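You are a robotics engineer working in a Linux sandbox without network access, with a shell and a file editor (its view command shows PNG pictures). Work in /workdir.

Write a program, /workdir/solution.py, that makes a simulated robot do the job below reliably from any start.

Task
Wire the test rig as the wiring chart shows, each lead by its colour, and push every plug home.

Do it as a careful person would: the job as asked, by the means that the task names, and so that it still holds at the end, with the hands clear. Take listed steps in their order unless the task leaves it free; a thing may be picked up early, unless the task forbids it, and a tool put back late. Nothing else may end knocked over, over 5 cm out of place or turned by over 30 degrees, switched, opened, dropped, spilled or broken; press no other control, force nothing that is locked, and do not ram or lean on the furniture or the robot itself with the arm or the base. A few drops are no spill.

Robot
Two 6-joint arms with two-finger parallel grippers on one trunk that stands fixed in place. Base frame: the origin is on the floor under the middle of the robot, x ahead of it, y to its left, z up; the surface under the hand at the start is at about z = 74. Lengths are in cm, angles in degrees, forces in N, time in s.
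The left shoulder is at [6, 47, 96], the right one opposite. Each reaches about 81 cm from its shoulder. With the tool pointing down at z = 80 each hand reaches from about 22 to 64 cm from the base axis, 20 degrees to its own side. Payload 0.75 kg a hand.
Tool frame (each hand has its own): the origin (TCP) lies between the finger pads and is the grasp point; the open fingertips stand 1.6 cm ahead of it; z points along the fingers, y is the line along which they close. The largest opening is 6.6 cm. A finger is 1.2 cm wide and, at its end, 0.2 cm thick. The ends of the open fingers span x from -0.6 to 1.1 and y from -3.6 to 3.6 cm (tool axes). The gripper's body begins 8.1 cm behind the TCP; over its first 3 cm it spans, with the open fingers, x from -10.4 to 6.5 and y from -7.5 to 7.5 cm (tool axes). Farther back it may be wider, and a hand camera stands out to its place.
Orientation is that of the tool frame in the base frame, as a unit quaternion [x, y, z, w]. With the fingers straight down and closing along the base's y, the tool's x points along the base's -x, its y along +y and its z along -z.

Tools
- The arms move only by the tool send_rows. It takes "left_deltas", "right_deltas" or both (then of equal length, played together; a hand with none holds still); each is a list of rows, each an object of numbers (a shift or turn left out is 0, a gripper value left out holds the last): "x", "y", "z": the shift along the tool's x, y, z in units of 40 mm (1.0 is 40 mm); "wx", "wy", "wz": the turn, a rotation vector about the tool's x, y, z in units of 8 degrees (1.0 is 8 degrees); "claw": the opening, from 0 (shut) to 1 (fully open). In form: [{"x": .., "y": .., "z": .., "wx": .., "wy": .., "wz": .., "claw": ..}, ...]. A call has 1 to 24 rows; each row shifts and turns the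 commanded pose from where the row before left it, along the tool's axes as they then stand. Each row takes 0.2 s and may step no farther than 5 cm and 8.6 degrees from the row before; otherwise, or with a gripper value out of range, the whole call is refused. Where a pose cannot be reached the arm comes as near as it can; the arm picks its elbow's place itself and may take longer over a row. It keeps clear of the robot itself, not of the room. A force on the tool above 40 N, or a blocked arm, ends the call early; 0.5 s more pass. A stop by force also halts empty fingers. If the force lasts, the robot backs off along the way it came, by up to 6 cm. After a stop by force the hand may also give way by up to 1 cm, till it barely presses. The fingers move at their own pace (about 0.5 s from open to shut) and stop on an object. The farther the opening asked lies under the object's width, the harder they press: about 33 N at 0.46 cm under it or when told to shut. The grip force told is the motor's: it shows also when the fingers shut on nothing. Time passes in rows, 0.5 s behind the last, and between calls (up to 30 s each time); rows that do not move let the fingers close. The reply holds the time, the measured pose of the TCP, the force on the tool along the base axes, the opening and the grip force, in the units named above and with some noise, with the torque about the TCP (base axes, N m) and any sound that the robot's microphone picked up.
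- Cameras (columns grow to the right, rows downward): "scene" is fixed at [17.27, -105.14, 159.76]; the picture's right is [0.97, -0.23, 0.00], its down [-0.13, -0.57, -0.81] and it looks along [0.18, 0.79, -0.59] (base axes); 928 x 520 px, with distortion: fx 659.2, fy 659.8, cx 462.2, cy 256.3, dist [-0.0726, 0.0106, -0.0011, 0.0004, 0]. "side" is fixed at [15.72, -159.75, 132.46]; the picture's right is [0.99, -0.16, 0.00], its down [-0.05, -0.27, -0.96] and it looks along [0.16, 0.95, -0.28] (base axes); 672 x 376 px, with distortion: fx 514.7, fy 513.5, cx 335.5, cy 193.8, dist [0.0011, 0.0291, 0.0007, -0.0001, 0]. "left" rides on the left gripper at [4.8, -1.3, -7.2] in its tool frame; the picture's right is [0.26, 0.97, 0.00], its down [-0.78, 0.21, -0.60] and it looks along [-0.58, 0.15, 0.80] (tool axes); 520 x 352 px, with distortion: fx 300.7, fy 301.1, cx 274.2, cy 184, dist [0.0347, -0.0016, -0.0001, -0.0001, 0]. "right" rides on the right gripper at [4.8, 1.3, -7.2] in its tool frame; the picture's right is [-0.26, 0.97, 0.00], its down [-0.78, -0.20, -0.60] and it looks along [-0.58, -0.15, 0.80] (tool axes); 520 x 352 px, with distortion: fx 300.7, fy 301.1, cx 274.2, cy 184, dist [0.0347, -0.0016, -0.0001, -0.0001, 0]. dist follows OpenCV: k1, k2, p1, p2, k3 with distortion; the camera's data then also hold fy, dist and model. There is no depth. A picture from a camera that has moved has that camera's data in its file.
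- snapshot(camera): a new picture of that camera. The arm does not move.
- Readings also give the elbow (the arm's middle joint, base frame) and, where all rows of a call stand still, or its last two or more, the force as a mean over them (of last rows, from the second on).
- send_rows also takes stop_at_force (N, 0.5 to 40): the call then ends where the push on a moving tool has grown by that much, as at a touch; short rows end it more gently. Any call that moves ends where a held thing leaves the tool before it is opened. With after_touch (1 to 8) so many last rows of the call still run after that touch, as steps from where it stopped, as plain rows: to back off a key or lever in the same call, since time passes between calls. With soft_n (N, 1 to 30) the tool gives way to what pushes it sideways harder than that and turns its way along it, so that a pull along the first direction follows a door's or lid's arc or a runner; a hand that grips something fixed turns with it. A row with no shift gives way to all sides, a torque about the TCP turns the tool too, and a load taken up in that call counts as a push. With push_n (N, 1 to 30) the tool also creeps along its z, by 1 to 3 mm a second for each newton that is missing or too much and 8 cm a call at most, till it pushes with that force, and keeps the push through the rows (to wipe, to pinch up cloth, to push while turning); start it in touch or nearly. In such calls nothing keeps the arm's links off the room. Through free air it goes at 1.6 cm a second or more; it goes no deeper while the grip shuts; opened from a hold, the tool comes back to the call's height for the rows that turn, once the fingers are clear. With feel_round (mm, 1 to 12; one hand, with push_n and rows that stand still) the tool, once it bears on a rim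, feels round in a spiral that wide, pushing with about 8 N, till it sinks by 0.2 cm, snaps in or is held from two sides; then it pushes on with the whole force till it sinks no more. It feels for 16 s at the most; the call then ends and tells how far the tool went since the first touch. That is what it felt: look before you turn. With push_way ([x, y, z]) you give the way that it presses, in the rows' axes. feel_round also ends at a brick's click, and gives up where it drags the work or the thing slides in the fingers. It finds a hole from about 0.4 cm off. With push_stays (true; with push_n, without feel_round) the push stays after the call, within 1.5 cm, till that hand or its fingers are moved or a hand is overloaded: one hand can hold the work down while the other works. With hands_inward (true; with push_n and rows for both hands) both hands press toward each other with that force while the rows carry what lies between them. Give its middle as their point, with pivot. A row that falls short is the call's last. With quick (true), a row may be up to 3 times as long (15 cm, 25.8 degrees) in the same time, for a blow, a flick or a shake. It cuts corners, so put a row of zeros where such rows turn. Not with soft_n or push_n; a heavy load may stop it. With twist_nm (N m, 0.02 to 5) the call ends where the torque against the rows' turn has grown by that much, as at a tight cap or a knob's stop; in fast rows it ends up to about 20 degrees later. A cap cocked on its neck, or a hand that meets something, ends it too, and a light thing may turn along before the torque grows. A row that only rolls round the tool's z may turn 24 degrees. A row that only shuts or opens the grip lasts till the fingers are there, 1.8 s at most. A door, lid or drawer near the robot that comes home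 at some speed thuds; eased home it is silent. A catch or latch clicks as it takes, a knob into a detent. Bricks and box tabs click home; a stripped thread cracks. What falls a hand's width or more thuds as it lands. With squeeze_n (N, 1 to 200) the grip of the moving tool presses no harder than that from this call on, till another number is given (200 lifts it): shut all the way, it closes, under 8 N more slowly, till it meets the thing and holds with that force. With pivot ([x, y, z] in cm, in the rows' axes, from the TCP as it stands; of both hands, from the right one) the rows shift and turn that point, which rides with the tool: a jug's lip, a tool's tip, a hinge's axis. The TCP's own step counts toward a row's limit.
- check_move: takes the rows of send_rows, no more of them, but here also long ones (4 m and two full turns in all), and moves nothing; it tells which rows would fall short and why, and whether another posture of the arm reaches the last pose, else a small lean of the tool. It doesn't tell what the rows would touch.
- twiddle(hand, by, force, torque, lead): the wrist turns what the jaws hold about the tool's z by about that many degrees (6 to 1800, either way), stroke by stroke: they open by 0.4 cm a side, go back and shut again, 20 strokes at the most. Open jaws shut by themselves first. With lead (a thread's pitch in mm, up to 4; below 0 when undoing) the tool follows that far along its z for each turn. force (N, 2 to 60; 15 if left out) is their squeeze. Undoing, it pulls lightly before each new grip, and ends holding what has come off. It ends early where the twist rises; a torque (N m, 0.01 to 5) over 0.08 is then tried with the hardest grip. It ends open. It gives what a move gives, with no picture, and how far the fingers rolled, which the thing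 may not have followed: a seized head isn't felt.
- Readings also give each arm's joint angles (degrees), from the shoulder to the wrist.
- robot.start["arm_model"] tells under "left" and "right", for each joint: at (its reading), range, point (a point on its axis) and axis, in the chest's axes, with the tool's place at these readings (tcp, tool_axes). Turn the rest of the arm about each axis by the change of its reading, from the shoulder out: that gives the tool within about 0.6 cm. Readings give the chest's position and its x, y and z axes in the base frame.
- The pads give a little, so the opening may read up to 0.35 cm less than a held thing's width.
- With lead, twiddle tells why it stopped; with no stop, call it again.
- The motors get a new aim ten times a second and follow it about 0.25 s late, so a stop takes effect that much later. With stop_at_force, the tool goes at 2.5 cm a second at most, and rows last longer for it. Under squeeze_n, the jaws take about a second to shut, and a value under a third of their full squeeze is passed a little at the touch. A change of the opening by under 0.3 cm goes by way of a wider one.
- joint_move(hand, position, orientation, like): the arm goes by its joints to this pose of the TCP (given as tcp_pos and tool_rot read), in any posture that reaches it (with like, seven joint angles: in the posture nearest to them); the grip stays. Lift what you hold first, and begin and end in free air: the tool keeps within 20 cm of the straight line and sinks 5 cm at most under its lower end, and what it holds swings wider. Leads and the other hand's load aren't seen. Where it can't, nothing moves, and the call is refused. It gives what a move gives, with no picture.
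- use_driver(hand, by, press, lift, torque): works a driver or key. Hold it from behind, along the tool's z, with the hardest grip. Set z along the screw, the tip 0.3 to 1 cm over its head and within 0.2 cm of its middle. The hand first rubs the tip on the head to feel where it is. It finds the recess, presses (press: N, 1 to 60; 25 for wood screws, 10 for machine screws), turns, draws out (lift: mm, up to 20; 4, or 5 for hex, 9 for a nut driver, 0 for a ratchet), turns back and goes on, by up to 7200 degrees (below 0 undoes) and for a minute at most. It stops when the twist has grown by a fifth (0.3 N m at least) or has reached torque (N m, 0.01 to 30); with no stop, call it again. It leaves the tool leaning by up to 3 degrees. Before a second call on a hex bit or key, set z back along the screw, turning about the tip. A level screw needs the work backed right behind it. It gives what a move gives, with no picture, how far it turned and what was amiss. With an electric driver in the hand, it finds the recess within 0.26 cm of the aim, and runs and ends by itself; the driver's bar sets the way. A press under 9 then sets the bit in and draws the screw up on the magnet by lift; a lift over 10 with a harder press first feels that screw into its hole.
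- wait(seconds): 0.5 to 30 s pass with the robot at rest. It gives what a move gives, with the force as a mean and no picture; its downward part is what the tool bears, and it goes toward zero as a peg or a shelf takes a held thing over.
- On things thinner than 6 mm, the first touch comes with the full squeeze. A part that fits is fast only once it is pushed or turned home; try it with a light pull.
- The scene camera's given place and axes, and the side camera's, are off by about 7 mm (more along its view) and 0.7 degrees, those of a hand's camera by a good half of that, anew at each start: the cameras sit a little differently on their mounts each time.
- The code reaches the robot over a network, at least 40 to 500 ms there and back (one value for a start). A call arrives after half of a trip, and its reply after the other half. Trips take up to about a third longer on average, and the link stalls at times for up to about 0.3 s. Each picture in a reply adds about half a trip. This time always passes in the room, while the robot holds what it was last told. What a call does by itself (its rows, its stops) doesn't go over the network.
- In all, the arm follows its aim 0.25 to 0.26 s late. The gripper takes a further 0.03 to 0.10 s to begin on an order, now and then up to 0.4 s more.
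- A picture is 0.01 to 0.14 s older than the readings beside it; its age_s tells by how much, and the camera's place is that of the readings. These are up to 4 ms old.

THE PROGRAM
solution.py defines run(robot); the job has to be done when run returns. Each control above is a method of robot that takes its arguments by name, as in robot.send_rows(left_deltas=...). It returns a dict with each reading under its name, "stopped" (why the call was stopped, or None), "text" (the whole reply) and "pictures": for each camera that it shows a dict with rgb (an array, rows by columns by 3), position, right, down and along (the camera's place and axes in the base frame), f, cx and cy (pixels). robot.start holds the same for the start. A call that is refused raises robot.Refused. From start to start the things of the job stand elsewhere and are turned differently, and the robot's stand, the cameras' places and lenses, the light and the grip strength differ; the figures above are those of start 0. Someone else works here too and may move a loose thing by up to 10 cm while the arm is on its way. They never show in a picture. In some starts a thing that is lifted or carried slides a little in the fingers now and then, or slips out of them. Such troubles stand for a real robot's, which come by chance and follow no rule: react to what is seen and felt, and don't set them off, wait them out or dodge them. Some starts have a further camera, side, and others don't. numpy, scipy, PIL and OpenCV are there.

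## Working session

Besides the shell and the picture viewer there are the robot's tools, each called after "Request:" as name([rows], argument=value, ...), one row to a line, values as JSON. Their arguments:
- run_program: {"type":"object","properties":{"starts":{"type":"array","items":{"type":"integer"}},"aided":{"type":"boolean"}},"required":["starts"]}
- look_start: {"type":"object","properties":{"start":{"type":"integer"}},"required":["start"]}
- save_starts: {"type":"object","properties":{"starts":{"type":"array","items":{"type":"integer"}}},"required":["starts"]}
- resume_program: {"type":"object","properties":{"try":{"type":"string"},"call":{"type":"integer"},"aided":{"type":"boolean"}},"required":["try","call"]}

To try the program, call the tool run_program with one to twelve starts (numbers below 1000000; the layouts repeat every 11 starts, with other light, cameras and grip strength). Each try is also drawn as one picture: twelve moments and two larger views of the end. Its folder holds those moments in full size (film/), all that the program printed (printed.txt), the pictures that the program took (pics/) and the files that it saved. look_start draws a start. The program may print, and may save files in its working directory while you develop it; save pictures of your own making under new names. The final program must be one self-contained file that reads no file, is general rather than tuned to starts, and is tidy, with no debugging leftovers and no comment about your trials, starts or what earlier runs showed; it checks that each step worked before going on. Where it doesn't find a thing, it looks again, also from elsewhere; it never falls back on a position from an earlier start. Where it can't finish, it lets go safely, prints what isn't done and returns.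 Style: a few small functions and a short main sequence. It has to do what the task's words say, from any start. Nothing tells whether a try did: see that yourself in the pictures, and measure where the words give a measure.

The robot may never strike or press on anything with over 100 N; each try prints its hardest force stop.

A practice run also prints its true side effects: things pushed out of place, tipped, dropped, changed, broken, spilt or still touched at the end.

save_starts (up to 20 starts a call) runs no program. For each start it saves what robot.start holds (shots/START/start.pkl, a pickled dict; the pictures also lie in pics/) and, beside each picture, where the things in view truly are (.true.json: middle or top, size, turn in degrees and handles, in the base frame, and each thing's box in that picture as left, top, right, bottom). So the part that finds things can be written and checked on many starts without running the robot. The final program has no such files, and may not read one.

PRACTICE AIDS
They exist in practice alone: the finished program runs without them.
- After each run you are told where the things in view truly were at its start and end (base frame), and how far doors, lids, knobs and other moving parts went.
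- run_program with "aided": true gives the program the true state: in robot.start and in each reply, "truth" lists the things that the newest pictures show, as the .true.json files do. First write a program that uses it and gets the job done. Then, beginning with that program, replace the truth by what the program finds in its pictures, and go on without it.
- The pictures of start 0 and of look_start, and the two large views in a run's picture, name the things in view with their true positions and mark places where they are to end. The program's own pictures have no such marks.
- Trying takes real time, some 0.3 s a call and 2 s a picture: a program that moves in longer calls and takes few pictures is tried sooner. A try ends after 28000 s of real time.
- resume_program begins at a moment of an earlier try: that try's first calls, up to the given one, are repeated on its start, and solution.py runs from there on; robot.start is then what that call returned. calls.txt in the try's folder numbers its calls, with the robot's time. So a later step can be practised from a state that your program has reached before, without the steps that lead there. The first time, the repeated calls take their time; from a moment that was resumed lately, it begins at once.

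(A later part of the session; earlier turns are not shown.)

```bash
cd /workdir && wc -l src/*.py && cat src/a_head.py && cat src/b_view.py
```

```text
  123 src/a_head.py
  304 src/b2_plugs.py
  191 src/b_view.py
  237 src/c_arm.py
  678 src/d_job.py
 1533 total
"""Wires the test rig as its wiring chart shows.

Each hand calibrates itself against the rig's sockets, so all work is planned in the rig's
frame: the origin is on the table under the controller's middle socket, x points into the
sockets, y to the left and z up. Lengths are in cm. Poses are 4x4 matrices. A plug's frame
sits in the middle of its body, with x towards its nose.
"""
from collections import Counter, namedtuple
from copy import copy
from itertools import combinations, permutations

import cv2
import numpy as np
from scipy.spatial.transform import Rotation

TABLE_Z = 74.0

# The make of the rig: each device's middle, width, height, face colour and kinds of socket.
GREY, YELLOW, WHITE = (115, 118, 120), (205, 165, 20), (205, 203, 198)
BLACK, BLUE, STEEL = (42, 43, 47), (28, 75, 150), (150, 152, 156)
DEVICES = [
    ("SUPPLY", 37.96, 9.47, 7.47, GREY, ("dc", "dc")),
    ("SCANNER", 26.45, 9.18, 6.25, YELLOW, ("dc", "net")),
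    ("CAMERA", 16.70, 5.86, 6.25, WHITE, ("usb",)),
    ("CONTROLLER", 0.0, 23.0, 8.12, BLACK, ("dc", "net", "usb", "usb", "net")),
    ("FORCE", -16.70, 5.85, 6.25, BLUE, ("usb",)),
    ("DRIVE", -26.41, 9.08, 9.27, BLACK, ("net", "jack")),
    ("STOP", -36.32, 6.30, 6.25, YELLOW, ("jack",)),
]
SOCKET_PITCH, SOCKET_Z, PLATE, FOOT_Z = 4.4, 3.15, (2.85, 2.46), 0.11
Socket = namedtuple("Socket", "name kind face y")
SOCKETS = [Socket(f"{name} socket {i + 1}", kind, face, middle + SOCKET_PITCH * ((len(kinds) - 1) / 2 - i))
           for name, middle, _, _, face, kinds in DEVICES for i, kind in enumerate(kinds)]

# The make of the plugs: the body's width and height, the nose's length, the hole's width and height.
Make = namedtuple("Make", "width height nose hole")
MAKES = {
    "dc": Make(1.3, 1.3, 1.0, (0.63, 0.63)),
    "jack": Make(1.2, 1.2, 1.4, (0.42, 0.42)),
    "usb": Make(1.8, 1.2, 1.0, (1.34, 0.57)),
    "net": Make(1.6, 1.4, 1.4, (1.31, 0.91)),
}
BODY, RELIEF, ROUNDING, CABLE_WIDTH, CABLE_LENGTH = 2.8, 1.0, 0.22, 0.4, 38.0
HUES = {"red": 0, "orange": 25, "yellow": 51, "green": 130, "blue": 215, "purple": 268}
COLOURS = [*HUES, "white"]
LOOKALIKES = {"yellow": YELLOW, "white": WHITE, "blue": BLUE}


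# ---------------------------------------------------------------- geometry

def pose(rotation=np.eye(3), position=(0, 0, 0)):
    matrix = np.eye(4)
    matrix[:3, :3], matrix[:3, 3] = rotation, position
    return matrix


def shift(x=0.0, y=0.0, z=0.0):
    return pose(position=(x, y, z))


def turn(axis, degrees):
    return pose(Rotation.from_euler(axis, degrees, degrees=True).as_matrix())


def nudge(step):
    """The pose for a rotation vector followed by a shift."""
    return pose(cv2.Rodrigues(np.array(step[:3], float))[0], step[3:])


def step_between(start, end):
    """The rotation vector and shift that lead from one pose to another, in the first one's axes."""
    change = np.linalg.solve(start, end)
    return np.r_[Rotation.from_matrix(change[:3, :3]).as_rotvec(), change[:3, 3]]


def carry(frame, points):
    return np.asarray(points, float) @ frame[:3, :3].T + frame[:3, 3]


def unit(vectors):
    return vectors / (np.linalg.norm(vectors, axis=-1, keepdims=True) + 1e-9)


def heading(frame):
    return np.degrees(np.arctan2(frame[1, 0], frame[0, 0]))


def dip(frame):
    return -np.degrees(np.arcsin(frame[2, 0]))


def distance(first, second):
    return np.linalg.norm(first[:3, 3] - second[:3, 3])


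def grid(*axes):
    """All combinations of the values given for each axis, one to a row."""
    return np.stack(np.meshgrid(*axes, indexing="ij"), -1).reshape(-1, len(axes))


def spread(degrees, centimetres):
    """The covariance of a pose step from its standard deviations."""
    return np.diag(np.r_[np.radians(np.broadcast_to(degrees, 3)), np.broadcast_to(centimetres, 3)] ** 2)


def derivative(function, at, delta=1e-4):
    base = function(at)
    return np.stack([(function(at + delta * axis) - base) / delta for axis in np.eye(len(at))], -1)


def tool_pose(position, yaw=0.0, tilt=0.0):
    """Fingers down, leaning forward by tilt, with the hand's camera behind them."""
    return shift(*position) @ turn("z", yaw) @ turn("y", 180 - tilt)


def straight_line(start, end, pace):
    """Tool poses at most so far apart; the hand never turns by way of facing the robot."""
    down = turn("y", 180)
    first, last = (np.r_[Rotation.from_matrix((each @ down)[:3, :3]).as_euler("ZYX"), each[:3, 3]] for each in (start, end))
    count = int(max(np.linalg.norm((last - first)[3:]) / pace, np.degrees(np.linalg.norm((last - first)[:3])) / 7)) + 1
    return [pose(Rotation.from_euler("ZYX", point[:3]).as_matrix(), point[3:]) @ down
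            for point in np.linspace(first, last, count + 1)[1:]]


# ---------------------------------------------------------------- pictures

# Edge points with their tangents, outward directions, expected change of colour and weights.
Outline = namedtuple("Outline", "points tangents outward change weights")
Fit = namedtuple("Fit", "pose step information agreeing share")


class View:
    """A hand camera's picture, with the readings that belong to it."""

    def __init__(self, picture, joints, opening):
        self.picture, self.joints, self.opening = picture, joints, opening
        axes = np.array([picture["right"], picture["down"], picture["along"]]).T
        self.reported = pose(Rotation.from_matrix(axes).as_matrix(), picture["position"])
        self.rgb = cv2.GaussianBlur(picture["rgb"].astype(np.float32), (0, 0), 0.7)
        self.clear = np.ones(self.rgb.shape[:2], np.float32)
        self.pose = None

    def pixels(self, frame, points):
        """Projects points of a frame that is given in the camera's axes."""
        points = carry(frame, points)
        flat = points[..., :2] / np.maximum(points[..., 2:], 0.5)
        radius = np.minimum((flat ** 2).sum(-1, keepdims=True), 3)
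        lens = self.picture
        k1, k2 = lens.get("dist", (0, 0))[:2]
        focal = (lens["f"], lens.get("fy", lens["f"]))
        return flat * (1 + k1 * radius + k2 * radius ** 2) * focal + (lens["cx"], lens["cy"])

    def project(self, points):
        """Projects points of the rig's frame."""
        return self.pixels(np.linalg.inv(self.pose), points)

    def sees(self, pixels):
        return sample(self.clear, pixels, cv2.BORDER_CONSTANT) > 0.99

    def without(self, frame, solids, margin=4):
        """The same view with convex solids hidden; their frame is given in the camera's axes."""
        view = copy(self)
        view.clear = self.clear.copy()
        for corners in solids:
            if carry(frame, corners)[:, 2].min() > 0.5:
                hull = cv2.convexHull(np.clip(self.pixels(frame, corners), -4000, 4000).round().astype(np.int32))
                cv2.fillConvexPoly(view.clear, hull, 0)
                cv2.polylines(view.clear, [hull], True, 0, 2 * margin)
        return view


def sample(image, pixels, border=cv2.BORDER_REPLICATE):
    """Interpolates an image at any array of pixel positions."""
    flat = np.asarray(pixels, np.float32).reshape(-1, 2)
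    padded = np.concatenate([flat, np.zeros((256 - len(flat) % 256, 2), np.float32)])
    values = cv2.remap(image, padded.reshape(-1, 256, 2), None, cv2.INTER_LINEAR, borderMode=border)
    return values.reshape(-1, *image.shape[2:])[:len(flat)].reshape(pixels.shape[:-1] + image.shape[2:])


def edge_normals(view, frame, outline):
    pixels = view.pixels(frame, outline.points)
    along = view.pixels(frame, outline.points + 0.01 * outline.tangents) - pixels
    out = view.pixels(frame, outline.points + 0.01 * outline.outward) - pixels
    normals = unit(np.c_[along[:, 1], -along[:, 0]])
    return pixels, normals * np.sign((normals * out).sum(1, keepdims=True))


def find_edges(image, pixels, normals, change, reach):
    """Looks along each normal for the expected change; gives where it is and how strong."""
    offsets = np.arange(-reach - 1, reach + 1.01, 0.5)
    profiles = sample(image, pixels[:, None] + offsets[:, None] * normals[:, None])
    slopes = np.atleast_3d(profiles[:, 2:] - profiles[:, :-2])
    response = np.einsum("ntc,nc->nt", slopes, change)
    before, here, after = response[:, :-2], response[:, 1:-1], response[:, 2:]
    peaks = here * ((here >= before) & (here > after))
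    best = (peaks * np.exp(-0.5 * (offsets[2:-2] / reach) ** 2)).argmax(1)
    pick = np.arange(len(best)), best
    bend = np.minimum(before - 2 * here + after, -1e-6)
    offset = offsets[2:-2][best] + np.clip(0.25 * (before - after)[pick] / bend[pick], -0.25, 0.25)
    return pixels + offset[:, None] * normals, peaks[pick]


def fit_outline(view, image, guess, outline_at, covariance, reaches):
    """Moves a model, guessed in the camera's axes, until its outline lies on the image's edges."""
    prior, step, information = np.linalg.inv(covariance), np.zeros(6), np.zeros((6, 6))
    for reach in reaches:
        frame = guess @ nudge(step)
        outline = outline_at(frame)
        pixels, normals = edge_normals(view, frame, outline)
        seen = view.sees(pixels)
        found, strength = find_edges(image, pixels, normals, outline.change, reach)
        usable = seen & (strength > 4)

        def misfit(trial):
            return ((view.pixels(guess @ nudge(trial), outline.points) - found) * normals).sum(1)

        slope = derivative(misfit, step)
        for tolerance in (reach, reach / 2, reach / 3, reach / 3):
            residual = misfit(step)
            weight = usable * outline.weights / (1 + (residual / tolerance) ** 2) ** 2
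            information = slope.T @ (slope * weight[:, None])
            step = step - np.linalg.solve(information + prior, slope.T @ (weight * residual) + prior @ step)
    agreeing = int((usable & (abs(residual) < 1.2)).sum())
    return Fit(guess @ nudge(step), step, information, agreeing, agreeing / max(seen.sum(), 1))


# ---------------------------------------------------------------- the fingers

TIP_Z, TIP_FRONT, TIP_BACK = 1.65, -0.153, 0.8


def finger_corners(opening, side, up):
    """A finger's front inner and back outer edge, so far up from its tip."""
    return (np.array([TIP_FRONT - 0.352 * up, side * (opening / 2 + 0.094 * up), TIP_Z - up]),
            np.array([TIP_BACK + 0.204 * up, side * (opening / 2 + 0.276 + 0.422 * up), TIP_Z - up]))


def finger_outline(opening):
    rows = []
    for side in (1, -1):
        front, back = finger_corners(opening, side, 0)
        to_front, to_back = np.array(finger_corners(opening, side, 1)) - (front, back)
        rows += [(front + (x, 0, 0), (1, 0, 0), (0, -side, 0)) for x in np.linspace(0.15, 0.8, 6)]
        rows += [(front + up * to_front, to_front, (-1, 0, 0)) for up in np.linspace(0.3, 3.5, 10)]
        rows += [(back + up * to_back, to_back, (0, 0, 1)) for up in np.linspace(0.2, 2.2, 10)]
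    return Outline(*np.array(rows, float).transpose(1, 0, 2), np.ones((len(rows), 1)), np.full(len(rows), 4.0))


def finger_solids(opening, sides=(1, -1)):
    """The corners of each finger's blade and knuckle."""
    solids = []
    for side in sides:
        edges = [finger_corners(opening, side, up) for up in (0, 1.5, 3, 4.5, 6)]
        solids.append([(a[0], b[1], a[2]) for pair in edges for a in pair for b in pair])
        solids.append([(x, side * (opening / 2 + y), z) for x, z in ((2.1, -3.8), (2.7, -4.7), (0, -6)) for y in (0.55, 3.1)])
    return solids


# ---------------------------------------------------------------- the rig

def rig_outline():
    rows = []

    def add(y, z, dy, dz, change, weight):
        rows.append((0, y, z, 0, -dz, dy, 0, dy, dz, *unit(np.array(change, float)), weight))

    def rectangle(y, size, change, counts):
        for sign in (1, -1):
            for t in np.linspace(-0.35, 0.35, counts[0]):
                add(y + t * size[0], SOCKET_Z + sign * size[1] / 2, 0, sign, change, 2)
            for t in np.linspace(-0.35, 0.35, counts[1]):
                add(y + sign * size[0] / 2, SOCKET_Z + t * size[1], sign, 0, change, 2)

    for name, middle, width, _, colour, _ in DEVICES:
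        for y in np.arange(-width / 2 + 0.7, width / 2 - 0.5, 0.8):
            add(middle + y, FOOT_Z, 0, -1, np.subtract(STEEL, colour), 0.1)
        for socket in SOCKETS:
            if socket.name.startswith(name):
                hole = MAKES[socket.kind].hole
                rectangle(socket.y, PLATE, np.subtract(colour, STEEL), (6, 6))
                if hole[0] != hole[1]:
                    rectangle(socket.y, hole, (1, 1, 1), (4, 2))
                    continue
                for angle in np.arange(8) * np.pi / 4:
                    dy, dz = np.cos(angle), np.sin(angle)
                    add(socket.y + dy * hole[0] / 2, SOCKET_Z + dz * hole[0] / 2, dy, dz, (1, 1, 1), 2)
    table = np.array(rows)
    return Outline(table[:, :3], table[:, 3:6], table[:, 6:9], table[:, 9:12], table[:, 12])


RIG = rig_outline()


def rig_guesses(view, guess, covariance, count):
    """Poses of the rig, within the covariance, whose outlines match the picture best."""
    smooth = cv2.GaussianBlur(view.rgb, (0, 0), 1.5)
    slopes = np.concatenate([cv2.Sobel(smooth, cv2.CV_32F, *way) / 8 for way in ((1, 0), (0, 1))], 2)
    slopes *= view.clear[..., None] / (np.linalg.norm(slopes, axis=2, keepdims=True) + 4)
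    span, size = 20, np.array(view.clear.shape[::-1])
    slopes = np.pad(slopes[::2, ::2], ((2 * span + 1,) * 2, (2 * span + 1,) * 2, (0, 0)))
    trials = np.random.default_rng(0).multivariate_normal(np.zeros(6), covariance, count)
    scored = []
    for trial in trials:
        frame = guess @ nudge(trial)
        pixels, normals = edge_normals(view, frame, RIG)
        near = ((pixels > -2 * span) & (pixels < size + 2 * span - 2)).all(1)
        wanted = np.c_[RIG.change * normals[:, :1], RIG.change * normals[:, 1:]].astype(np.float32)
        score = np.zeros((2 * span + 1,) * 2, np.float32)
        for (x, y), want in zip((pixels[near] / 2).round().astype(int) + span + 1, wanted[near]):
            score += slopes[y:y + 2 * span + 1, x:x + 2 * span + 1] @ want
        down, right = (np.array(np.unravel_index(score.argmax(), score.shape)) - span) * 2 / view.picture["f"]
        scored.append((score.max(), nudge((-down, right, 0, 0, 0, 0)) @ frame))
    return [frame for _, frame in sorted(scored, key=lambda item: -item[0])[:6]]
```

```bash
cd /workdir && cat src/b2_plugs.py && cat src/c_arm.py
```

```text
# ---------------------------------------------------------------- colours

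def table_points(view):
    """Where each pixel's ray meets the table, roughly; rays that miss it give far points."""
    rows, columns = np.indices(view.clear.shape)
    lens = view.picture
    rays = np.dstack([(columns - lens["cx"]) / lens["f"], (rows - lens["cy"]) / lens["f"], np.ones(rows.shape)])
    rays = rays @ view.pose[:3, :3].T
    return view.pose[:3, 3] - rays * view.pose[2, 3] / np.minimum(rays[..., 2:], -1e-3)


def hue_maps(balanced):
    """How much each pixel of a white-balanced image looks like each hue (0 to 1), and how vivid it is."""
    hue = cv2.cvtColor(balanced.astype(np.float32), cv2.COLOR_RGB2HSV)[..., 0]
    vivid = np.ptp(balanced, axis=2) / (balanced.max(2) + 0.15)
    maps = {}
    for colour, centre in HUES.items():
        off = abs((hue - centre + 180) % 360 - 180)
        width = 13 if centre < 90 else 26
        maps[colour] = np.clip(vivid / 0.5, 0, 1) * np.clip((width - off) / 5 + 0.5, 0, 1)
    return maps, vivid


def colour_maps(view):
    """For each lead's colour, how much each pixel looks like it (0 to 1)."""
    floor = table_points(view)
    rgb, grey = view.rgb, view.rgb.mean(2)
    plain = (floor[..., 0] < -0.5) & (floor[..., 0] > -32) & (view.clear > 0)
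    plain &= (np.ptp(rgb, axis=2) < 0.3 * grey) & (grey > 60)
    table = np.median(rgb[plain], axis=0) if plain.sum() > 500 else np.full(3, 150.0)
    maps, vivid = hue_maps(rgb / table)
    small = cv2.resize(np.where(plain, grey, table.mean()).astype(np.uint8), None, fx=0.25, fy=0.25)
    around = cv2.resize(cv2.medianBlur(small, 25), grey.shape[::-1]).astype(np.float32)
    bright = np.clip((grey - around) / np.minimum(0.3 * around, 0.8 * (256 - around)), 0, 1)
    maps["white"] = bright * np.clip((0.25 - vivid) / 0.08, 0, 1)
    return {colour: values.astype(np.float32) for colour, values in maps.items()}


# ---------------------------------------------------------------- the chart

CHART_PITCH, CHART_RIM, CHART_GAP, CHART_BLOCK, CHART_SCALE = 2.23, 0.5, 0.2, 6.55, 4


def chart_pattern():
    """A picture of the chart's row of devices, and the column of each socket's plug symbol in it."""
    card, strips, columns = (215, 210, 200), [], []
    for *_, colour, kinds in DEVICES:
        strips.append(np.tile(card, (round(100 * CHART_GAP), 1)))
        left = sum(map(len, strips)) / 100 + CHART_RIM
        columns += [left + CHART_PITCH * (i + 0.5) for i in range(len(kinds))]
        strips.append(np.tile(colour, (round(100 * (CHART_PITCH * len(kinds) + 2 * CHART_RIM)), 1)))
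    row = np.concatenate(strips + [np.tile(card, (100, 1))]).astype(np.float32)
    pattern = np.tile(row, (round(CHART_SCALE * CHART_BLOCK) + 4, 1, 1))
    pattern[:2] = pattern[-2:] = card
    size = round(CHART_SCALE * len(row) / 100), len(pattern)
    return cv2.resize(pattern, size, interpolation=cv2.INTER_AREA), np.array(columns)


def find_chart(view):
    """The frame of the chart's row of devices: at its upper left corner, with y to the left and z up."""
    pattern, _ = chart_pattern()
    left, up = np.meshgrid(np.arange(38, -38, -1 / CHART_SCALE), np.arange(33, 13, -1 / CHART_SCALE))
    plane = np.dstack([0 * left, left, up])
    image = np.where(view.clear[..., None] > 0, view.rgb, view.rgb.mean((0, 1)))
    best = (0.45, None)
    for distance in np.arange(7, 20):
        for yaw in np.arange(-16, 17, 2):
            card = shift(distance) @ turn("z", yaw) @ turn("y", 30)
            scores = cv2.matchTemplate(sample(image, view.project(carry(card, plane))), pattern, cv2.TM_CCOEFF_NORMED)
            if scores.max() > best[0]:
                corner = plane[np.unravel_index(scores.argmax(), scores.shape)]
                best = scores.max(), card @ shift(*corner + np.array([0, 0.5, -1.5]) / CHART_SCALE)
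    return best[1]


def symbol_colours(view):
    """The colour of each socket's plug symbol on the chart, or None where this view doesn't show it."""
    chart = find_chart(view)
    if chart is None:
        return [None] * len(SOCKETS)
    columns = chart_pattern()[1]
    symbols = view.project(carry(chart, [[(0, -column, dz - CHART_BLOCK) for dz in (-0.4, 0, 0.4)] for column in columns]))
    paper = view.project(carry(chart, [(0, -column - 1.1, -CHART_BLOCK - 1.6) for column in columns]))
    if not view.sees(paper).any():
        return [None] * len(SOCKETS)
    balanced = sample(view.rgb, symbols) / np.median(sample(view.rgb, paper[view.sees(paper)]), axis=0)
    maps, vivid = hue_maps(balanced)
    maps["white"] = (vivid < 0.2) & (balanced.mean(2) > 0.7)
    scores = np.array([maps[colour].mean(1) for colour in COLOURS]).T
    return [COLOURS[row.argmax()] if row.max() > 0.5 and seen.all() else None
            for row, seen in zip(scores, view.sees(symbols))]


# ---------------------------------------------------------------- the plugs

Plug = namedtuple("Plug", "colour kind pose quality view")


def body_corners(kind, inset=0.0):
    make = MAKES[kind]
    half = np.array([BODY, make.width, make.height]) / 2 - inset
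    return half * (np.indices((2, 2, 2)).reshape(3, 8).T * 2 - 1)


def seated(socket, gap=0.0, above=0.0):
    """The pose of a plug that is home in a socket, or so far before and above that."""
    return shift(-BODY / 2 - gap, socket.y, SOCKET_Z + above)


def beside_body(points, eye, kind, margin=0.08):
    """Whether an eye sees these points beside a plug's body, all given in the plug's frame."""
    sight = points[:, None] + np.linspace(-4, 4, 41)[:, None] * unit(eye - points)[:, None]
    return ~(abs(sight) < body_corners(kind).max(0) + margin).all(2).any(1)


def plug_outline(frame, kind):
    """The silhouette of a plug's rounded body and its strain relief, for a pose in the camera's axes."""
    eye = np.linalg.inv(frame)[:3, 3]
    corners = body_corners(kind, ROUNDING)
    in_camera = carry(frame, corners)
    flat = (in_camera[:, :2] / in_camera[:, 2:]).astype(np.float32)
    hull = corners[cv2.convexHull(flat * 100, returnPoints=False)[:, 0]]
    rows = []
    for start, end in zip(hull, np.roll(hull, -1, 0)):
        out = unit(np.cross(end - start, start - eye))
        out *= np.sign(out @ start)
        count = int(np.linalg.norm(end - start) / 0.2) + 1
        rows += [(point + ROUNDING * out, end - start, out) for point in np.linspace(start, end, count)]
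    rows = np.array(rows)
    tail = np.c_[-BODY / 2 - np.linspace(0.2, 2.0, 8), np.zeros((8, 2))]
    from_tail = np.linalg.norm(np.cross(tail - eye, unit(rows[:, :1] - eye)), axis=2).min(1)
    out = unit(np.cross((1, 0, 0), eye))
    relief = np.array([((-BODY / 2 - back, 0, 0) + way * out * (0.42 - 0.15 * back), (1, 0, 0), way * out)
                       for back in np.linspace(0.45, 0.9, 3) * RELIEF for way in (1, -1)])
    rows = np.concatenate([rows[from_tail > 0.5], relief[beside_body(relief[:, 0], eye, kind)]])
    return Outline(*rows.transpose(1, 0, 2), -np.ones((len(rows), 1)), np.ones(len(rows)))


class Tint:
    """A view as it shows one lead's colour; what other leads cover counts as hidden."""

    def __init__(self, view, colour, kind):
        self.whole, self.view, self.colour, self.kind = view, copy(view), colour, kind
        others = np.max([values for other, values in view.maps.items() if other not in (colour, "white")], axis=0)
        self.likeness = view.maps[colour]
        self.view.clear = view.clear * (others < 0.7)
        self.edges = 100 * (np.log(view.rgb.mean(2) + 20) * 2 if colour == "white" else self.likeness)

    def share(self, pixels):
        """How much of the colour these pixels show, along their last axis; hidden ones count as doubtful."""
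        seen = self.view.sees(pixels)
        return ((sample(self.likeness, pixels) * seen).sum(-1) + 0.25) / (seen.sum(-1) + 0.5)

    def fit(self, guess, covariance, reach):
        """Refines a plug's pose in the camera's axes."""
        return fit_outline(self.view, self.edges, guess, lambda frame: plug_outline(frame, self.kind), covariance,
                           (reach, reach * 0.6, 3, 2))

    def filled(self, frame):
        """How well the colour fills the body of a plug, given in the camera's axes."""
        return self.share(self.view.pixels(frame, plug_probes(self.kind)[0]))

    def trailing(self, frame):
        """How well the colour goes on behind a plug, given in the camera's axes."""
        tail = np.array([(-BODY / 2 - back, side, 0) for back in np.linspace(0.3, 1.9, 9) for side in (-0.1, 0.1)])
        return self.share(self.view.pixels(frame, tail[beside_body(tail, np.linalg.inv(frame)[:3, 3], self.kind)]))


def plug_probes(kind):
    """Points on a plug's body, on its tail, off its ends and along each of its sides."""
    make = MAKES[kind]
    side, top = make.width / 2, make.height / 2
    body = [(x, y, top - 0.1) for x in np.linspace(-1.15, 1.15, 6) for y in np.linspace(-1, 1, 3) * (side - 0.22)]
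    tail = [(-BODY / 2 - back, 0, -0.05 * back) for back in (0.5, 0.8, 1.1, 1.5, 2.0, 2.5)]
    ends = [(x, y, top) for x in (1.8, 2.3) for y in (-0.4, 0.4)] + [(x, y, 0) for x in (-2.2, -2.7) for y in (-0.7, 0.7)]
    sides = [[(x, y, 0) for x in np.linspace(-1.4, 1.4, 4)] for y in (-side - 0.7, side + 0.7)]
    return [np.array(points) for points in (body, tail, ends, *sides)]


def guess_plugs(tint, spot):
    """Lying poses near a spot that explain a colour well, each with how well it does."""
    offsets = np.linspace(-1.2, 1.2, 11)
    yaw, x, y = grid(np.arange(0, 360, 8), offsets + spot[0], offsets + spot[1]).T
    turns = Rotation.from_euler("z", yaw[:, None], degrees=True).as_matrix()
    places = np.c_[x, y, np.full(len(x), MAKES[tint.kind].height / 2)]
    pixels = [tint.view.project(probes @ turns.transpose(0, 2, 1) + places[:, None]) for probes in plug_probes(tint.kind)]
    body, tail, ends, *sides = map(tint.share, pixels)
    score = body + 0.5 * tail - 0.6 * ends - 0.5 * np.min(sides, 0) - 0.1 * np.max(sides, 0)
    score += 0.3 * (tint.view.sees(pixels[0]).mean(1) - 1)
    apart = np.linalg.norm(places - places[score.argmax()], axis=1) > 1.1
    return [(pose(turns[best], places[best]), score[best]) for best in (score.argmax(), (score * apart).argmax())]


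def thick_spots(tint):
    """Places on the table where a colour is wider than a cable."""
    view, cell = tint.view, 0.125
    eye = view.pose[:3, 3]
    radius = min(1.8 * eye[2], 40)
    x, y = np.meshgrid(np.arange(eye[0] - radius / 2, min(eye[0] + radius, 0), cell),
                       np.arange(eye[1] - radius, eye[1] + radius, cell))
    cells = np.dstack([x, y, np.full(x.shape, 0.65)])
    shown = sample(tint.likeness * view.clear, view.project(cells), cv2.BORDER_CONSTANT) > 0.5
    shown &= np.hypot(x - eye[0], y - eye[1]) < radius
    mask = cv2.morphologyEx(shown.astype(np.uint8), cv2.MORPH_CLOSE, np.ones((3, 3), np.uint8))
    depth = cv2.distanceTransform(np.pad(mask, 1), cv2.DIST_L2, 5)[1:-1, 1:-1] * cell
    depth, spots = cv2.GaussianBlur(depth, (0, 0), 1.0), []
    while depth.max() > 0.38 and len(spots) < 8:
        spots.append(cells[np.unravel_index(depth.argmax(), depth.shape)])
        depth[np.hypot(x - spots[-1][0], y - spots[-1][1]) < 1.4] = 0
    return spots


def likelihood(tint, fit):
    """How well a fitted plug matches the picture (0 to 1); a side that touches its twin shows no edge."""
    outline = plug_outline(fit.pose, tint.kind)
    shown = tint.view.sees(tint.view.pixels(fit.pose, outline.points))
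    merged = sample(tint.likeness, tint.view.pixels(fit.pose, outline.points + 0.25 * outline.outward)) > 0.6
    edges = min(fit.share / (1 - min(0.7 * (merged & shown).sum() / max(shown.sum(), 1), 0.25)), 1)
    return edges * min(shown.mean() / 0.8, 1)


def lying_plug(tint, guess):
    """Fits a plug that lies about here, and turns it round if its cable leaves by the other end."""
    view = tint.view
    reach = max(4, 100 / np.linalg.norm(guess[:3, 3] - view.pose[:3, 3]))
    fit = tint.fit(np.linalg.solve(view.pose, guess), spread((3, 2, 8), (0.4, 0.4, 0.06)), reach)
    ends = fit.pose, fit.pose @ turn("z", 180)
    trailing = [tint.trailing(end) for end in ends]
    if trailing[1] > trailing[0]:
        fit = tint.fit(ends[1], spread((3, 2, 5), (0.3, 0.3, 0.06)), 4)
    quality = likelihood(tint, fit) * tint.filled(fit.pose) * min(0.5 + np.ptp(trailing), 1)
    return Plug(tint.colour, tint.kind, view.pose @ fit.pose, quality, tint.whole)


def find_plugs(view, colour, kind, least):
    """The plugs of one colour that lie on the table in this view, the clearest first."""
    if view.pose[0, 3] > -1:
        return []
    tint, guesses, plugs = Tint(view, colour, kind), [], []
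    scored = [each for spot in thick_spots(tint) for each in guess_plugs(tint, spot)]
    for guess, score in sorted(scored, key=lambda each: -each[1]):
        if score > 0.65 and guess[0, 3] < -0.6 and all(distance(guess, other) > 0.8 for other in guesses):
            guesses.append(guess)
    for plug in sorted((lying_plug(tint, guess) for guess in guesses), key=lambda each: -each.quality):
        if plug.quality > least and not any(overlap(plug, other) for other in plugs):
            plugs.append(plug)
    return plugs


def overlap(plug, other):
    x, y, _ = abs(np.linalg.solve(plug.pose, other.pose)[:3, 3])
    return x < BODY - 0.3 and y < 0.8 * MAKES[plug.kind].width


def plug_in_depth(view, plug):
    """The true pose of a plug that was taken to lie flat, from a second view; None if that doesn't show it."""
    tint, sight = Tint(view, plug.colour, plug.kind), plug.view.pose[:3, 3] - plug.pose[:3, 3]
    flat = shift(*plug.pose[:3, 3]) @ turn("z", heading(plug.pose))
    best = (0.4, None)
    for height, pitch in [(0, 0)] + [(height, pitch) for height in np.arange(0.4, 3.7, 0.5) for pitch in (0, 20, -20)]:
        guess = np.linalg.solve(view.pose, shift(*sight * height / sight[2]) @ flat @ turn("y", pitch))
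        fit = tint.fit(guess, spread((12, 10, 8), 0.25) if height else spread((4, 4, 6), (0.25, 0.25, 0.06)), 7)
        filled = 1 if plug.colour == "white" else tint.filled(fit.pose)
        quality = likelihood(tint, fit) * filled * (0.8 if height else 1)
        if quality > best[0]:
            best = quality, view.pose @ fit.pose
    note("depth", best[0], best[1] is not None and step_between(flat, best[1]) * (57, 57, 57, 1, 1, 1))
    return best[1]


def held_plug(view, plug, expected):
    """The pose in the camera's axes of a plug between the fingers, which may have slid or tipped there."""
    tint = Tint(view, plug.colour, plug.kind)
    best = (0.35, expected)
    for along, up, pitch in [(0, 0, 0), (0.5, 0, 0), (-0.5, 0, 0), (0, -0.4, 0), (0, 0, 15), (0, 0, -15)]:
        guess = expected @ shift(along, 0, up) @ turn("y", pitch)
        fit = tint.fit(guess, spread((1, 4, 1), (0.25, 0.04, 0.15)), 9)
        filled = 1 if plug.colour == "white" else tint.filled(fit.pose)
        quality = fit.share * filled * (0.9 if along or up or pitch else 1)
        if quality > best[0]:
            best = quality, fit.pose
    note("held", best[0])
    return best[1]


def socket_state(view, socket, colour):
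    """Whether a plug is "home" in its socket, "proud" of it or "gone"; None if this view doesn't tell."""
    tint, home = Tint(view, colour, socket.kind), np.linalg.solve(view.pose, seated(socket))
    hole = view.project([(0, socket.y + y, SOCKET_Z + z) for y in (-0.1, 0.1) for z in (-0.1, 0.1)])
    body = view.pixels(home, body_corners(socket.kind))
    sight = unit(np.linalg.inv(home)[:3, 3])
    if not (tint.view.sees(hole).all() and view.sees(body).all()) or home[2, 3] > 27 or sight[0] > -0.25 or sight[2] < 0.25:
        return None
    plate = view.project([(0, socket.y + y, SOCKET_Z + 0.9) for y in (-1.15, 1.15)])
    if tint.share(hole) < 0.3 and sample(view.rgb, hole).mean() < 0.6 * sample(view.rgb, plate).mean():
        return "gone"
    fits = [tint.fit(home @ shift(-gap), spread((1.5, 4, 4), (0.3, 0.1, 0.03)), 6) for gap in (0, 0.6)]
    fit = max(fits, key=lambda each: each.agreeing - 0.1 * (each is fits[1]) * each.agreeing)
    front = carry(view.pose @ fit.pose, (BODY / 2, 0, 0))
    note("seat", socket.name, fit.agreeing, fit.share, tint.filled(fit.pose), front - (0, socket.y, SOCKET_Z), heading(view.pose @ fit.pose), home[2, 3])
    if fit.share < 0.5 or fit.agreeing < 15:
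        return None
    return "home" if front[0] > -0.3 and abs(heading(view.pose @ fit.pose)) < 9 else "proud"

# ---------------------------------------------------------------- the arms

JOINTS = [0, 1, 3, 4, 5, 6]
# How far a joint's command leads it when it moves, and how far each N cm of load bends it.
FRICTION_PLAY = np.radians([0.17, 0.8, 0.5, 0.1, 0.15, 0.1])
SOFTNESS = np.radians(0.01) / np.array([1.4, 5.0, 4.0, 1.5, 3.0, 1.0])
# What a hand has to learn: its joints' offsets, its camera's mount and where the rig stands.
CALIBRATION_SPREAD = np.r_[np.radians([1.2, 0.8, 0.6, 4.0, 1.8, 2.5]), np.radians([0.35] * 3), [0.35] * 3,
                           np.radians([0.15, 0.15, 2.0]), 4.0, 4.0, 0.25]
VIEW_SLACK = spread(0.08, 0.03)
FULL_OPENING, TRAVEL_HEIGHT = 6.6, 9.0


class Mishap(Exception):
    """A step didn't work out."""


class Arm:
    """One arm, moved in the rig's frame and corrected by what its camera sees."""

    def __init__(self, robot, side):
        self.robot, self.side = robot, side
        self.sign = 1 if side == "left" else -1
        model = robot.start["arm_model"][side]
        chest = pose(np.array(robot.start["chest axes"]).T, robot.start["chest position"])
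        self.pivots = carry(chest, model["point"])[JOINTS]
        self.axes = unit(np.array(model["axis"])[JOINTS]) @ chest[:3, :3].T
        self.rest = np.radians(model["at"])[JOINTS]
        self.limits = np.radians(model["range"])[JOINTS]
        self.rest_pose = chest @ pose(Rotation.from_matrix(np.array(model["tool_axes"]).T).as_matrix(), model["tcp"])
        self.read(robot.start)
        self.lead, self.strain, self.told = np.zeros(6), np.zeros(6), None
        camera = View(robot.start["pictures"][side], self.joints, self.opening).reported
        self.mount = np.linalg.solve(self.reported, camera)
        self.forget()

    def forget(self):
        self.calibration = np.zeros(18)
        self.covariance = np.diag(CALIBRATION_SPREAD ** 2)
        self.rig_guess = shift(54, 4, TABLE_Z)

    def read(self, reply):
        side = self.side
        self.reply = reply
        self.reported = pose(Rotation.from_quat(reply[side + "_tool_rot"]).as_matrix(), reply[side + "_tcp_pos"])
        self.joints = np.radians(reply[side + "_joint angles"])[JOINTS]
        self.opening = reply[side + "_gripper_width"]
        self.force = np.array(reply[side + "_force"])

    # Kinematics

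    def chain(self, joints):
        """The tool's pose in the base frame, and how each joint turns and shifts it along its own axes."""
        frame, pivots, axes = np.eye(4), [], []
        for pivot, axis, angle in zip(self.pivots, self.axes, joints - self.rest):
            pivots.append(carry(frame, pivot))
            axes.append(frame[:3, :3] @ axis)
            rotation = cv2.Rodrigues(axis * angle)[0]
            frame = frame @ pose(rotation, pivot - rotation @ pivot)
        tool, axes = frame @ self.rest_pose, np.array(axes)
        return tool, np.c_[axes @ tool[:3, :3], np.cross(axes, tool[:3, 3] - pivots) @ tool[:3, :3]].T

    def correction(self, joints, calibration):
        """Takes a pose as reported at these joint readings to the true one in the rig's frame."""
        rig = self.rig_guess @ nudge(calibration[12:])
        return np.linalg.solve(rig, self.chain(joints + calibration[:6])[0]) @ np.linalg.inv(self.chain(joints)[0])

    @property
    def tool(self):
        return self.correction(self.joints, self.calibration) @ self.reported

    @property
    def shoulder(self):
        return carry(np.linalg.inv(self.rig_guess @ nudge(self.calibration[12:])), self.pivots[1])

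    def tool_in_camera(self, calibration=None):
        calibration = self.calibration if calibration is None else calibration
        return np.linalg.inv(self.mount @ nudge(calibration[6:12]))

    def camera(self, view, calibration):
        return self.correction(view.joints, calibration) @ view.reported @ nudge(calibration[6:12])

    def solve(self, target):
        """The joint readings for a true tool pose, elbow up; one that is too far off is drawn nearer."""
        goal = self.rig_guess @ nudge(self.calibration[12:]) @ target
        wrist = carry(goal, np.linalg.solve(self.rest_pose, np.r_[self.pivots[4], 1])[:3])
        shoulder, elbow, rest_wrist = self.pivots[[1, 2, 4]]
        upper, fore = np.linalg.norm(elbow - shoulder), np.linalg.norm(rest_wrist - elbow)

        def posture(point):
            dx, dy, dz = point - shoulder
            length = np.sqrt(dx * dx + dy * dy + dz * dz)
            lift = np.arccos(np.clip((upper ** 2 + length ** 2 - fore ** 2) / (2 * upper * length), -1, 1))
            bend = np.arccos(np.clip((upper ** 2 + fore ** 2 - length ** 2) / (2 * upper * fore), -1, 1))
            return np.array([-self.sign * np.arctan2(dy, dx), -np.arcsin(dz / length) - lift, bend * -1])

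        excess = unit(wrist - shoulder) * max(np.linalg.norm(wrist - shoulder) - (upper + fore - 0.8), 0)
        goal, wrist = shift(*-excess) @ goal, wrist - excess
        joints = np.r_[self.rest[:3] + posture(wrist) - posture(rest_wrist), 0, 0, 0]
        basis = self.rest_pose[:3, :3]
        straight = self.chain(joints)[0][:3, :3]
        roll, pitch = self.chain(joints)[1][:3, 3], self.chain(joints)[1][:3, 4]
        frame = np.c_[pitch, np.cross(roll, pitch), roll]
        angles = Rotation.from_matrix(frame.T @ straight.T @ goal[:3, :3] @ frame).as_euler("ZXZ")
        joints[3:] = angles * (1, 1, np.sign(self.chain(joints)[1][:3, 5] @ roll))
        for _ in range(3):
            tool, slope = self.chain(joints)
            joints += np.linalg.solve(slope.T @ slope + 1e-4 * np.eye(6), slope.T @ step_between(tool, goal))
        return joints - self.calibration[:6]

    def margin(self, target):
        """How far a pose stays from the joints' ends, a stretched elbow and a straight wrist, in degrees."""
        joints = self.solve(target)
        room = np.minimum(joints - self.limits[:, 0], self.limits[:, 1] - joints).min()
        return min(np.degrees(room), np.degrees(joints[2]) - 25, np.degrees(joints[4]) - 10)

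    # Motion

    def send(self, rows):
        for first in range(0, len(rows), 24):
            try:
                self.read(self.robot.send_rows(**{self.side + "_deltas": rows[first:first + 24]}))
            except self.robot.Refused as refusal:
                raise Mishap(refusal) from refusal
            if self.reply["stopped"]:
                self.lead, self.strain = np.zeros(6), np.zeros(6)
                raise Mishap(self.reply["stopped"])

    def move(self, *targets, pace=3.0, claw=None, push=0.0):
        """Goes straight through true tool poses, taking up each joint's friction as it reverses.

        On the last leg the joints are wound up so as to push squarely towards the rig, by so many N.
        A tool that is pushing goes on from where it was told to be.
        """
        start, joints = self.told if self.strain.any() else (self.tool, self.solve(self.tool))
        aims, strain = [joints + self.lead + self.strain], self.strain
        for target in targets:
            line = straight_line(start, target, pace)
            for count, point in enumerate(line, 1):
                change = self.solve(point) - joints
                change[(change * self.lead <= 0) & (abs(change) < np.radians(0.12))] = 0
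                lead = np.where(change != 0, np.sign(change) * FRICTION_PLAY, self.lead)
                if len(aims) == 1 and abs(lead - self.lead).max() > np.radians(0.3):
                    aims.append(joints + lead + strain)
                joints, self.lead = joints + change, lead
                if target is targets[-1]:
                    load = self.chain(joints + self.calibration[:6])[1][3:].T @ (push * target[0, :3])
                    self.strain = strain * (1 - count / len(line)) + SOFTNESS * load * count / len(line)
                aims.append(joints + lead + self.strain)
            start = target
        self.told = start, joints
        commands = [self.chain(aim)[0] for aim in aims]
        rows = [row for pair in zip(commands, commands[1:]) for row in rows_for(step_between(*pair))]
        if claw is not None:
            rows[0]["claw"] = claw / FULL_OPENING
        self.send(rows)

    def travel(self, target, height=TRAVEL_HEIGHT, **options):
        """Goes to a pose by way of free air, above the plugs and back from the rig."""
        ends = self.tool, target
        raised = [shift(min(-6.5 - end[0, 3], 0), 0, max(height - end[2, 3], 0)) @ end for end in ends]
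        self.move(*(raised if distance(*ends) > 4 else []), target, pace=4, **options)

    def grip(self, opening):
        self.send([{"claw": float(np.clip(opening / FULL_OPENING, 0, 1))}])

    def heard(self, sound):
        return sound in self.reply["text"].partition("heard")[2]

    # Looking

    def picture(self):
        view = View(self.robot.snapshot(camera=self.side)["pictures"][self.side], self.joints, self.opening)
        view.pose = self.camera(view, self.calibration)
        return view

    def learn(self, predict, measured, information):
        """Updates the calibration from a measured pose that predict() derives from it."""
        start = estimate = self.calibration
        for _ in range(3):
            slope = derivative(lambda trial: step_between(measured, predict(trial)), estimate)
            error = step_between(measured, predict(estimate)) + slope @ (start - estimate)
            doubt = slope @ self.covariance @ slope.T + np.linalg.inv(information + 1e-4 * np.eye(6))
            gain = self.covariance @ slope.T @ np.linalg.inv(doubt)
            estimate = start - gain @ error
        self.calibration, self.covariance = estimate, self.covariance - gain @ slope @ self.covariance

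    def learn_mount(self, views):
        """Finds how the camera sits from the outline of the open fingers."""
        view = View(views[0].picture, views[0].joints, views[0].opening)
        backdrop = np.percentile([other.rgb.mean(2) for other in views], 75, axis=0)
        image = (100 * np.log(backdrop + 60)).astype(np.float32)
        outline = finger_outline(view.opening)
        fit = fit_outline(view, image, self.tool_in_camera(), lambda _: outline, spread(0.35, 0.5),
                          (30, 24, 16, 10, 6, 3, 3))
        if fit.share > 0.6:
            self.learn(self.tool_in_camera, fit.pose, fit.information)
        return fit.share > 0.6

    def register(self, view):
        """Matches the rig's sockets in a view, learns from it and places the view; tells whether it did."""
        def predict(calibration):
            return np.linalg.inv(self.camera(view, calibration))

        guess = predict(self.calibration)
        view.pose = np.linalg.inv(guess)
        slope = derivative(lambda trial: step_between(guess, predict(trial)), self.calibration)
        lever = derivative(lambda step: step_between(guess, nudge(step) @ guess), np.zeros(6))
        slack = lever @ VIEW_SLACK @ lever.T
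        covariance = slope @ self.covariance @ slope.T + slack
        seen = RIG.points[view.sees(view.project(RIG.points))]
        if len(seen) < 30:
            return False
        wander = derivative(lambda step: view.pixels(guess @ nudge(step), seen), np.zeros(6))
        doubt = np.sqrt(np.median(np.einsum("nij,jk,nik->n", wander, covariance, wander)))
        guesses = [guess] if doubt < 3 else rig_guesses(view, guess, covariance, int(min(3 * doubt, 200)))
        fits = [fit_outline(view, view.rgb, start, lambda _: RIG, covariance, (7, 4, 3, 2)) for start in guesses]
        fit = max(fits, key=lambda each: each.agreeing)
        note("reg", round(doubt, 1), fit.agreeing, round(fit.share, 2), np.round(view.pose[:3, 3] - np.linalg.inv(fit.pose)[:3, 3], 2), quiet=fit.share > 0.6)
        if fit.agreeing < 30 or fit.share < 0.5:
            return False
        self.learn(predict, fit.pose, np.linalg.inv(np.linalg.inv(fit.information + 1e-4 * np.eye(6)) + slack))
        view.pose = self.camera(view, self.calibration)
        return True

    def past_fingers(self, view):
        return view.without(self.tool_in_camera(), finger_solids(view.opening))


def rows_for(step):
    """Rows of send_rows for one step of the commanded pose."""
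    count = int(max(np.linalg.norm(step[3:]) / 4.6, np.degrees(np.linalg.norm(step[:3])) / 8.2)) + 1
    part = step / count
    values = np.r_[np.degrees(part[:3]) / 8, part[3:] / 4]
    return [dict(zip(("wx", "wy", "wz", "x", "y", "z"), map(float, values))) for _ in range(count)]
```

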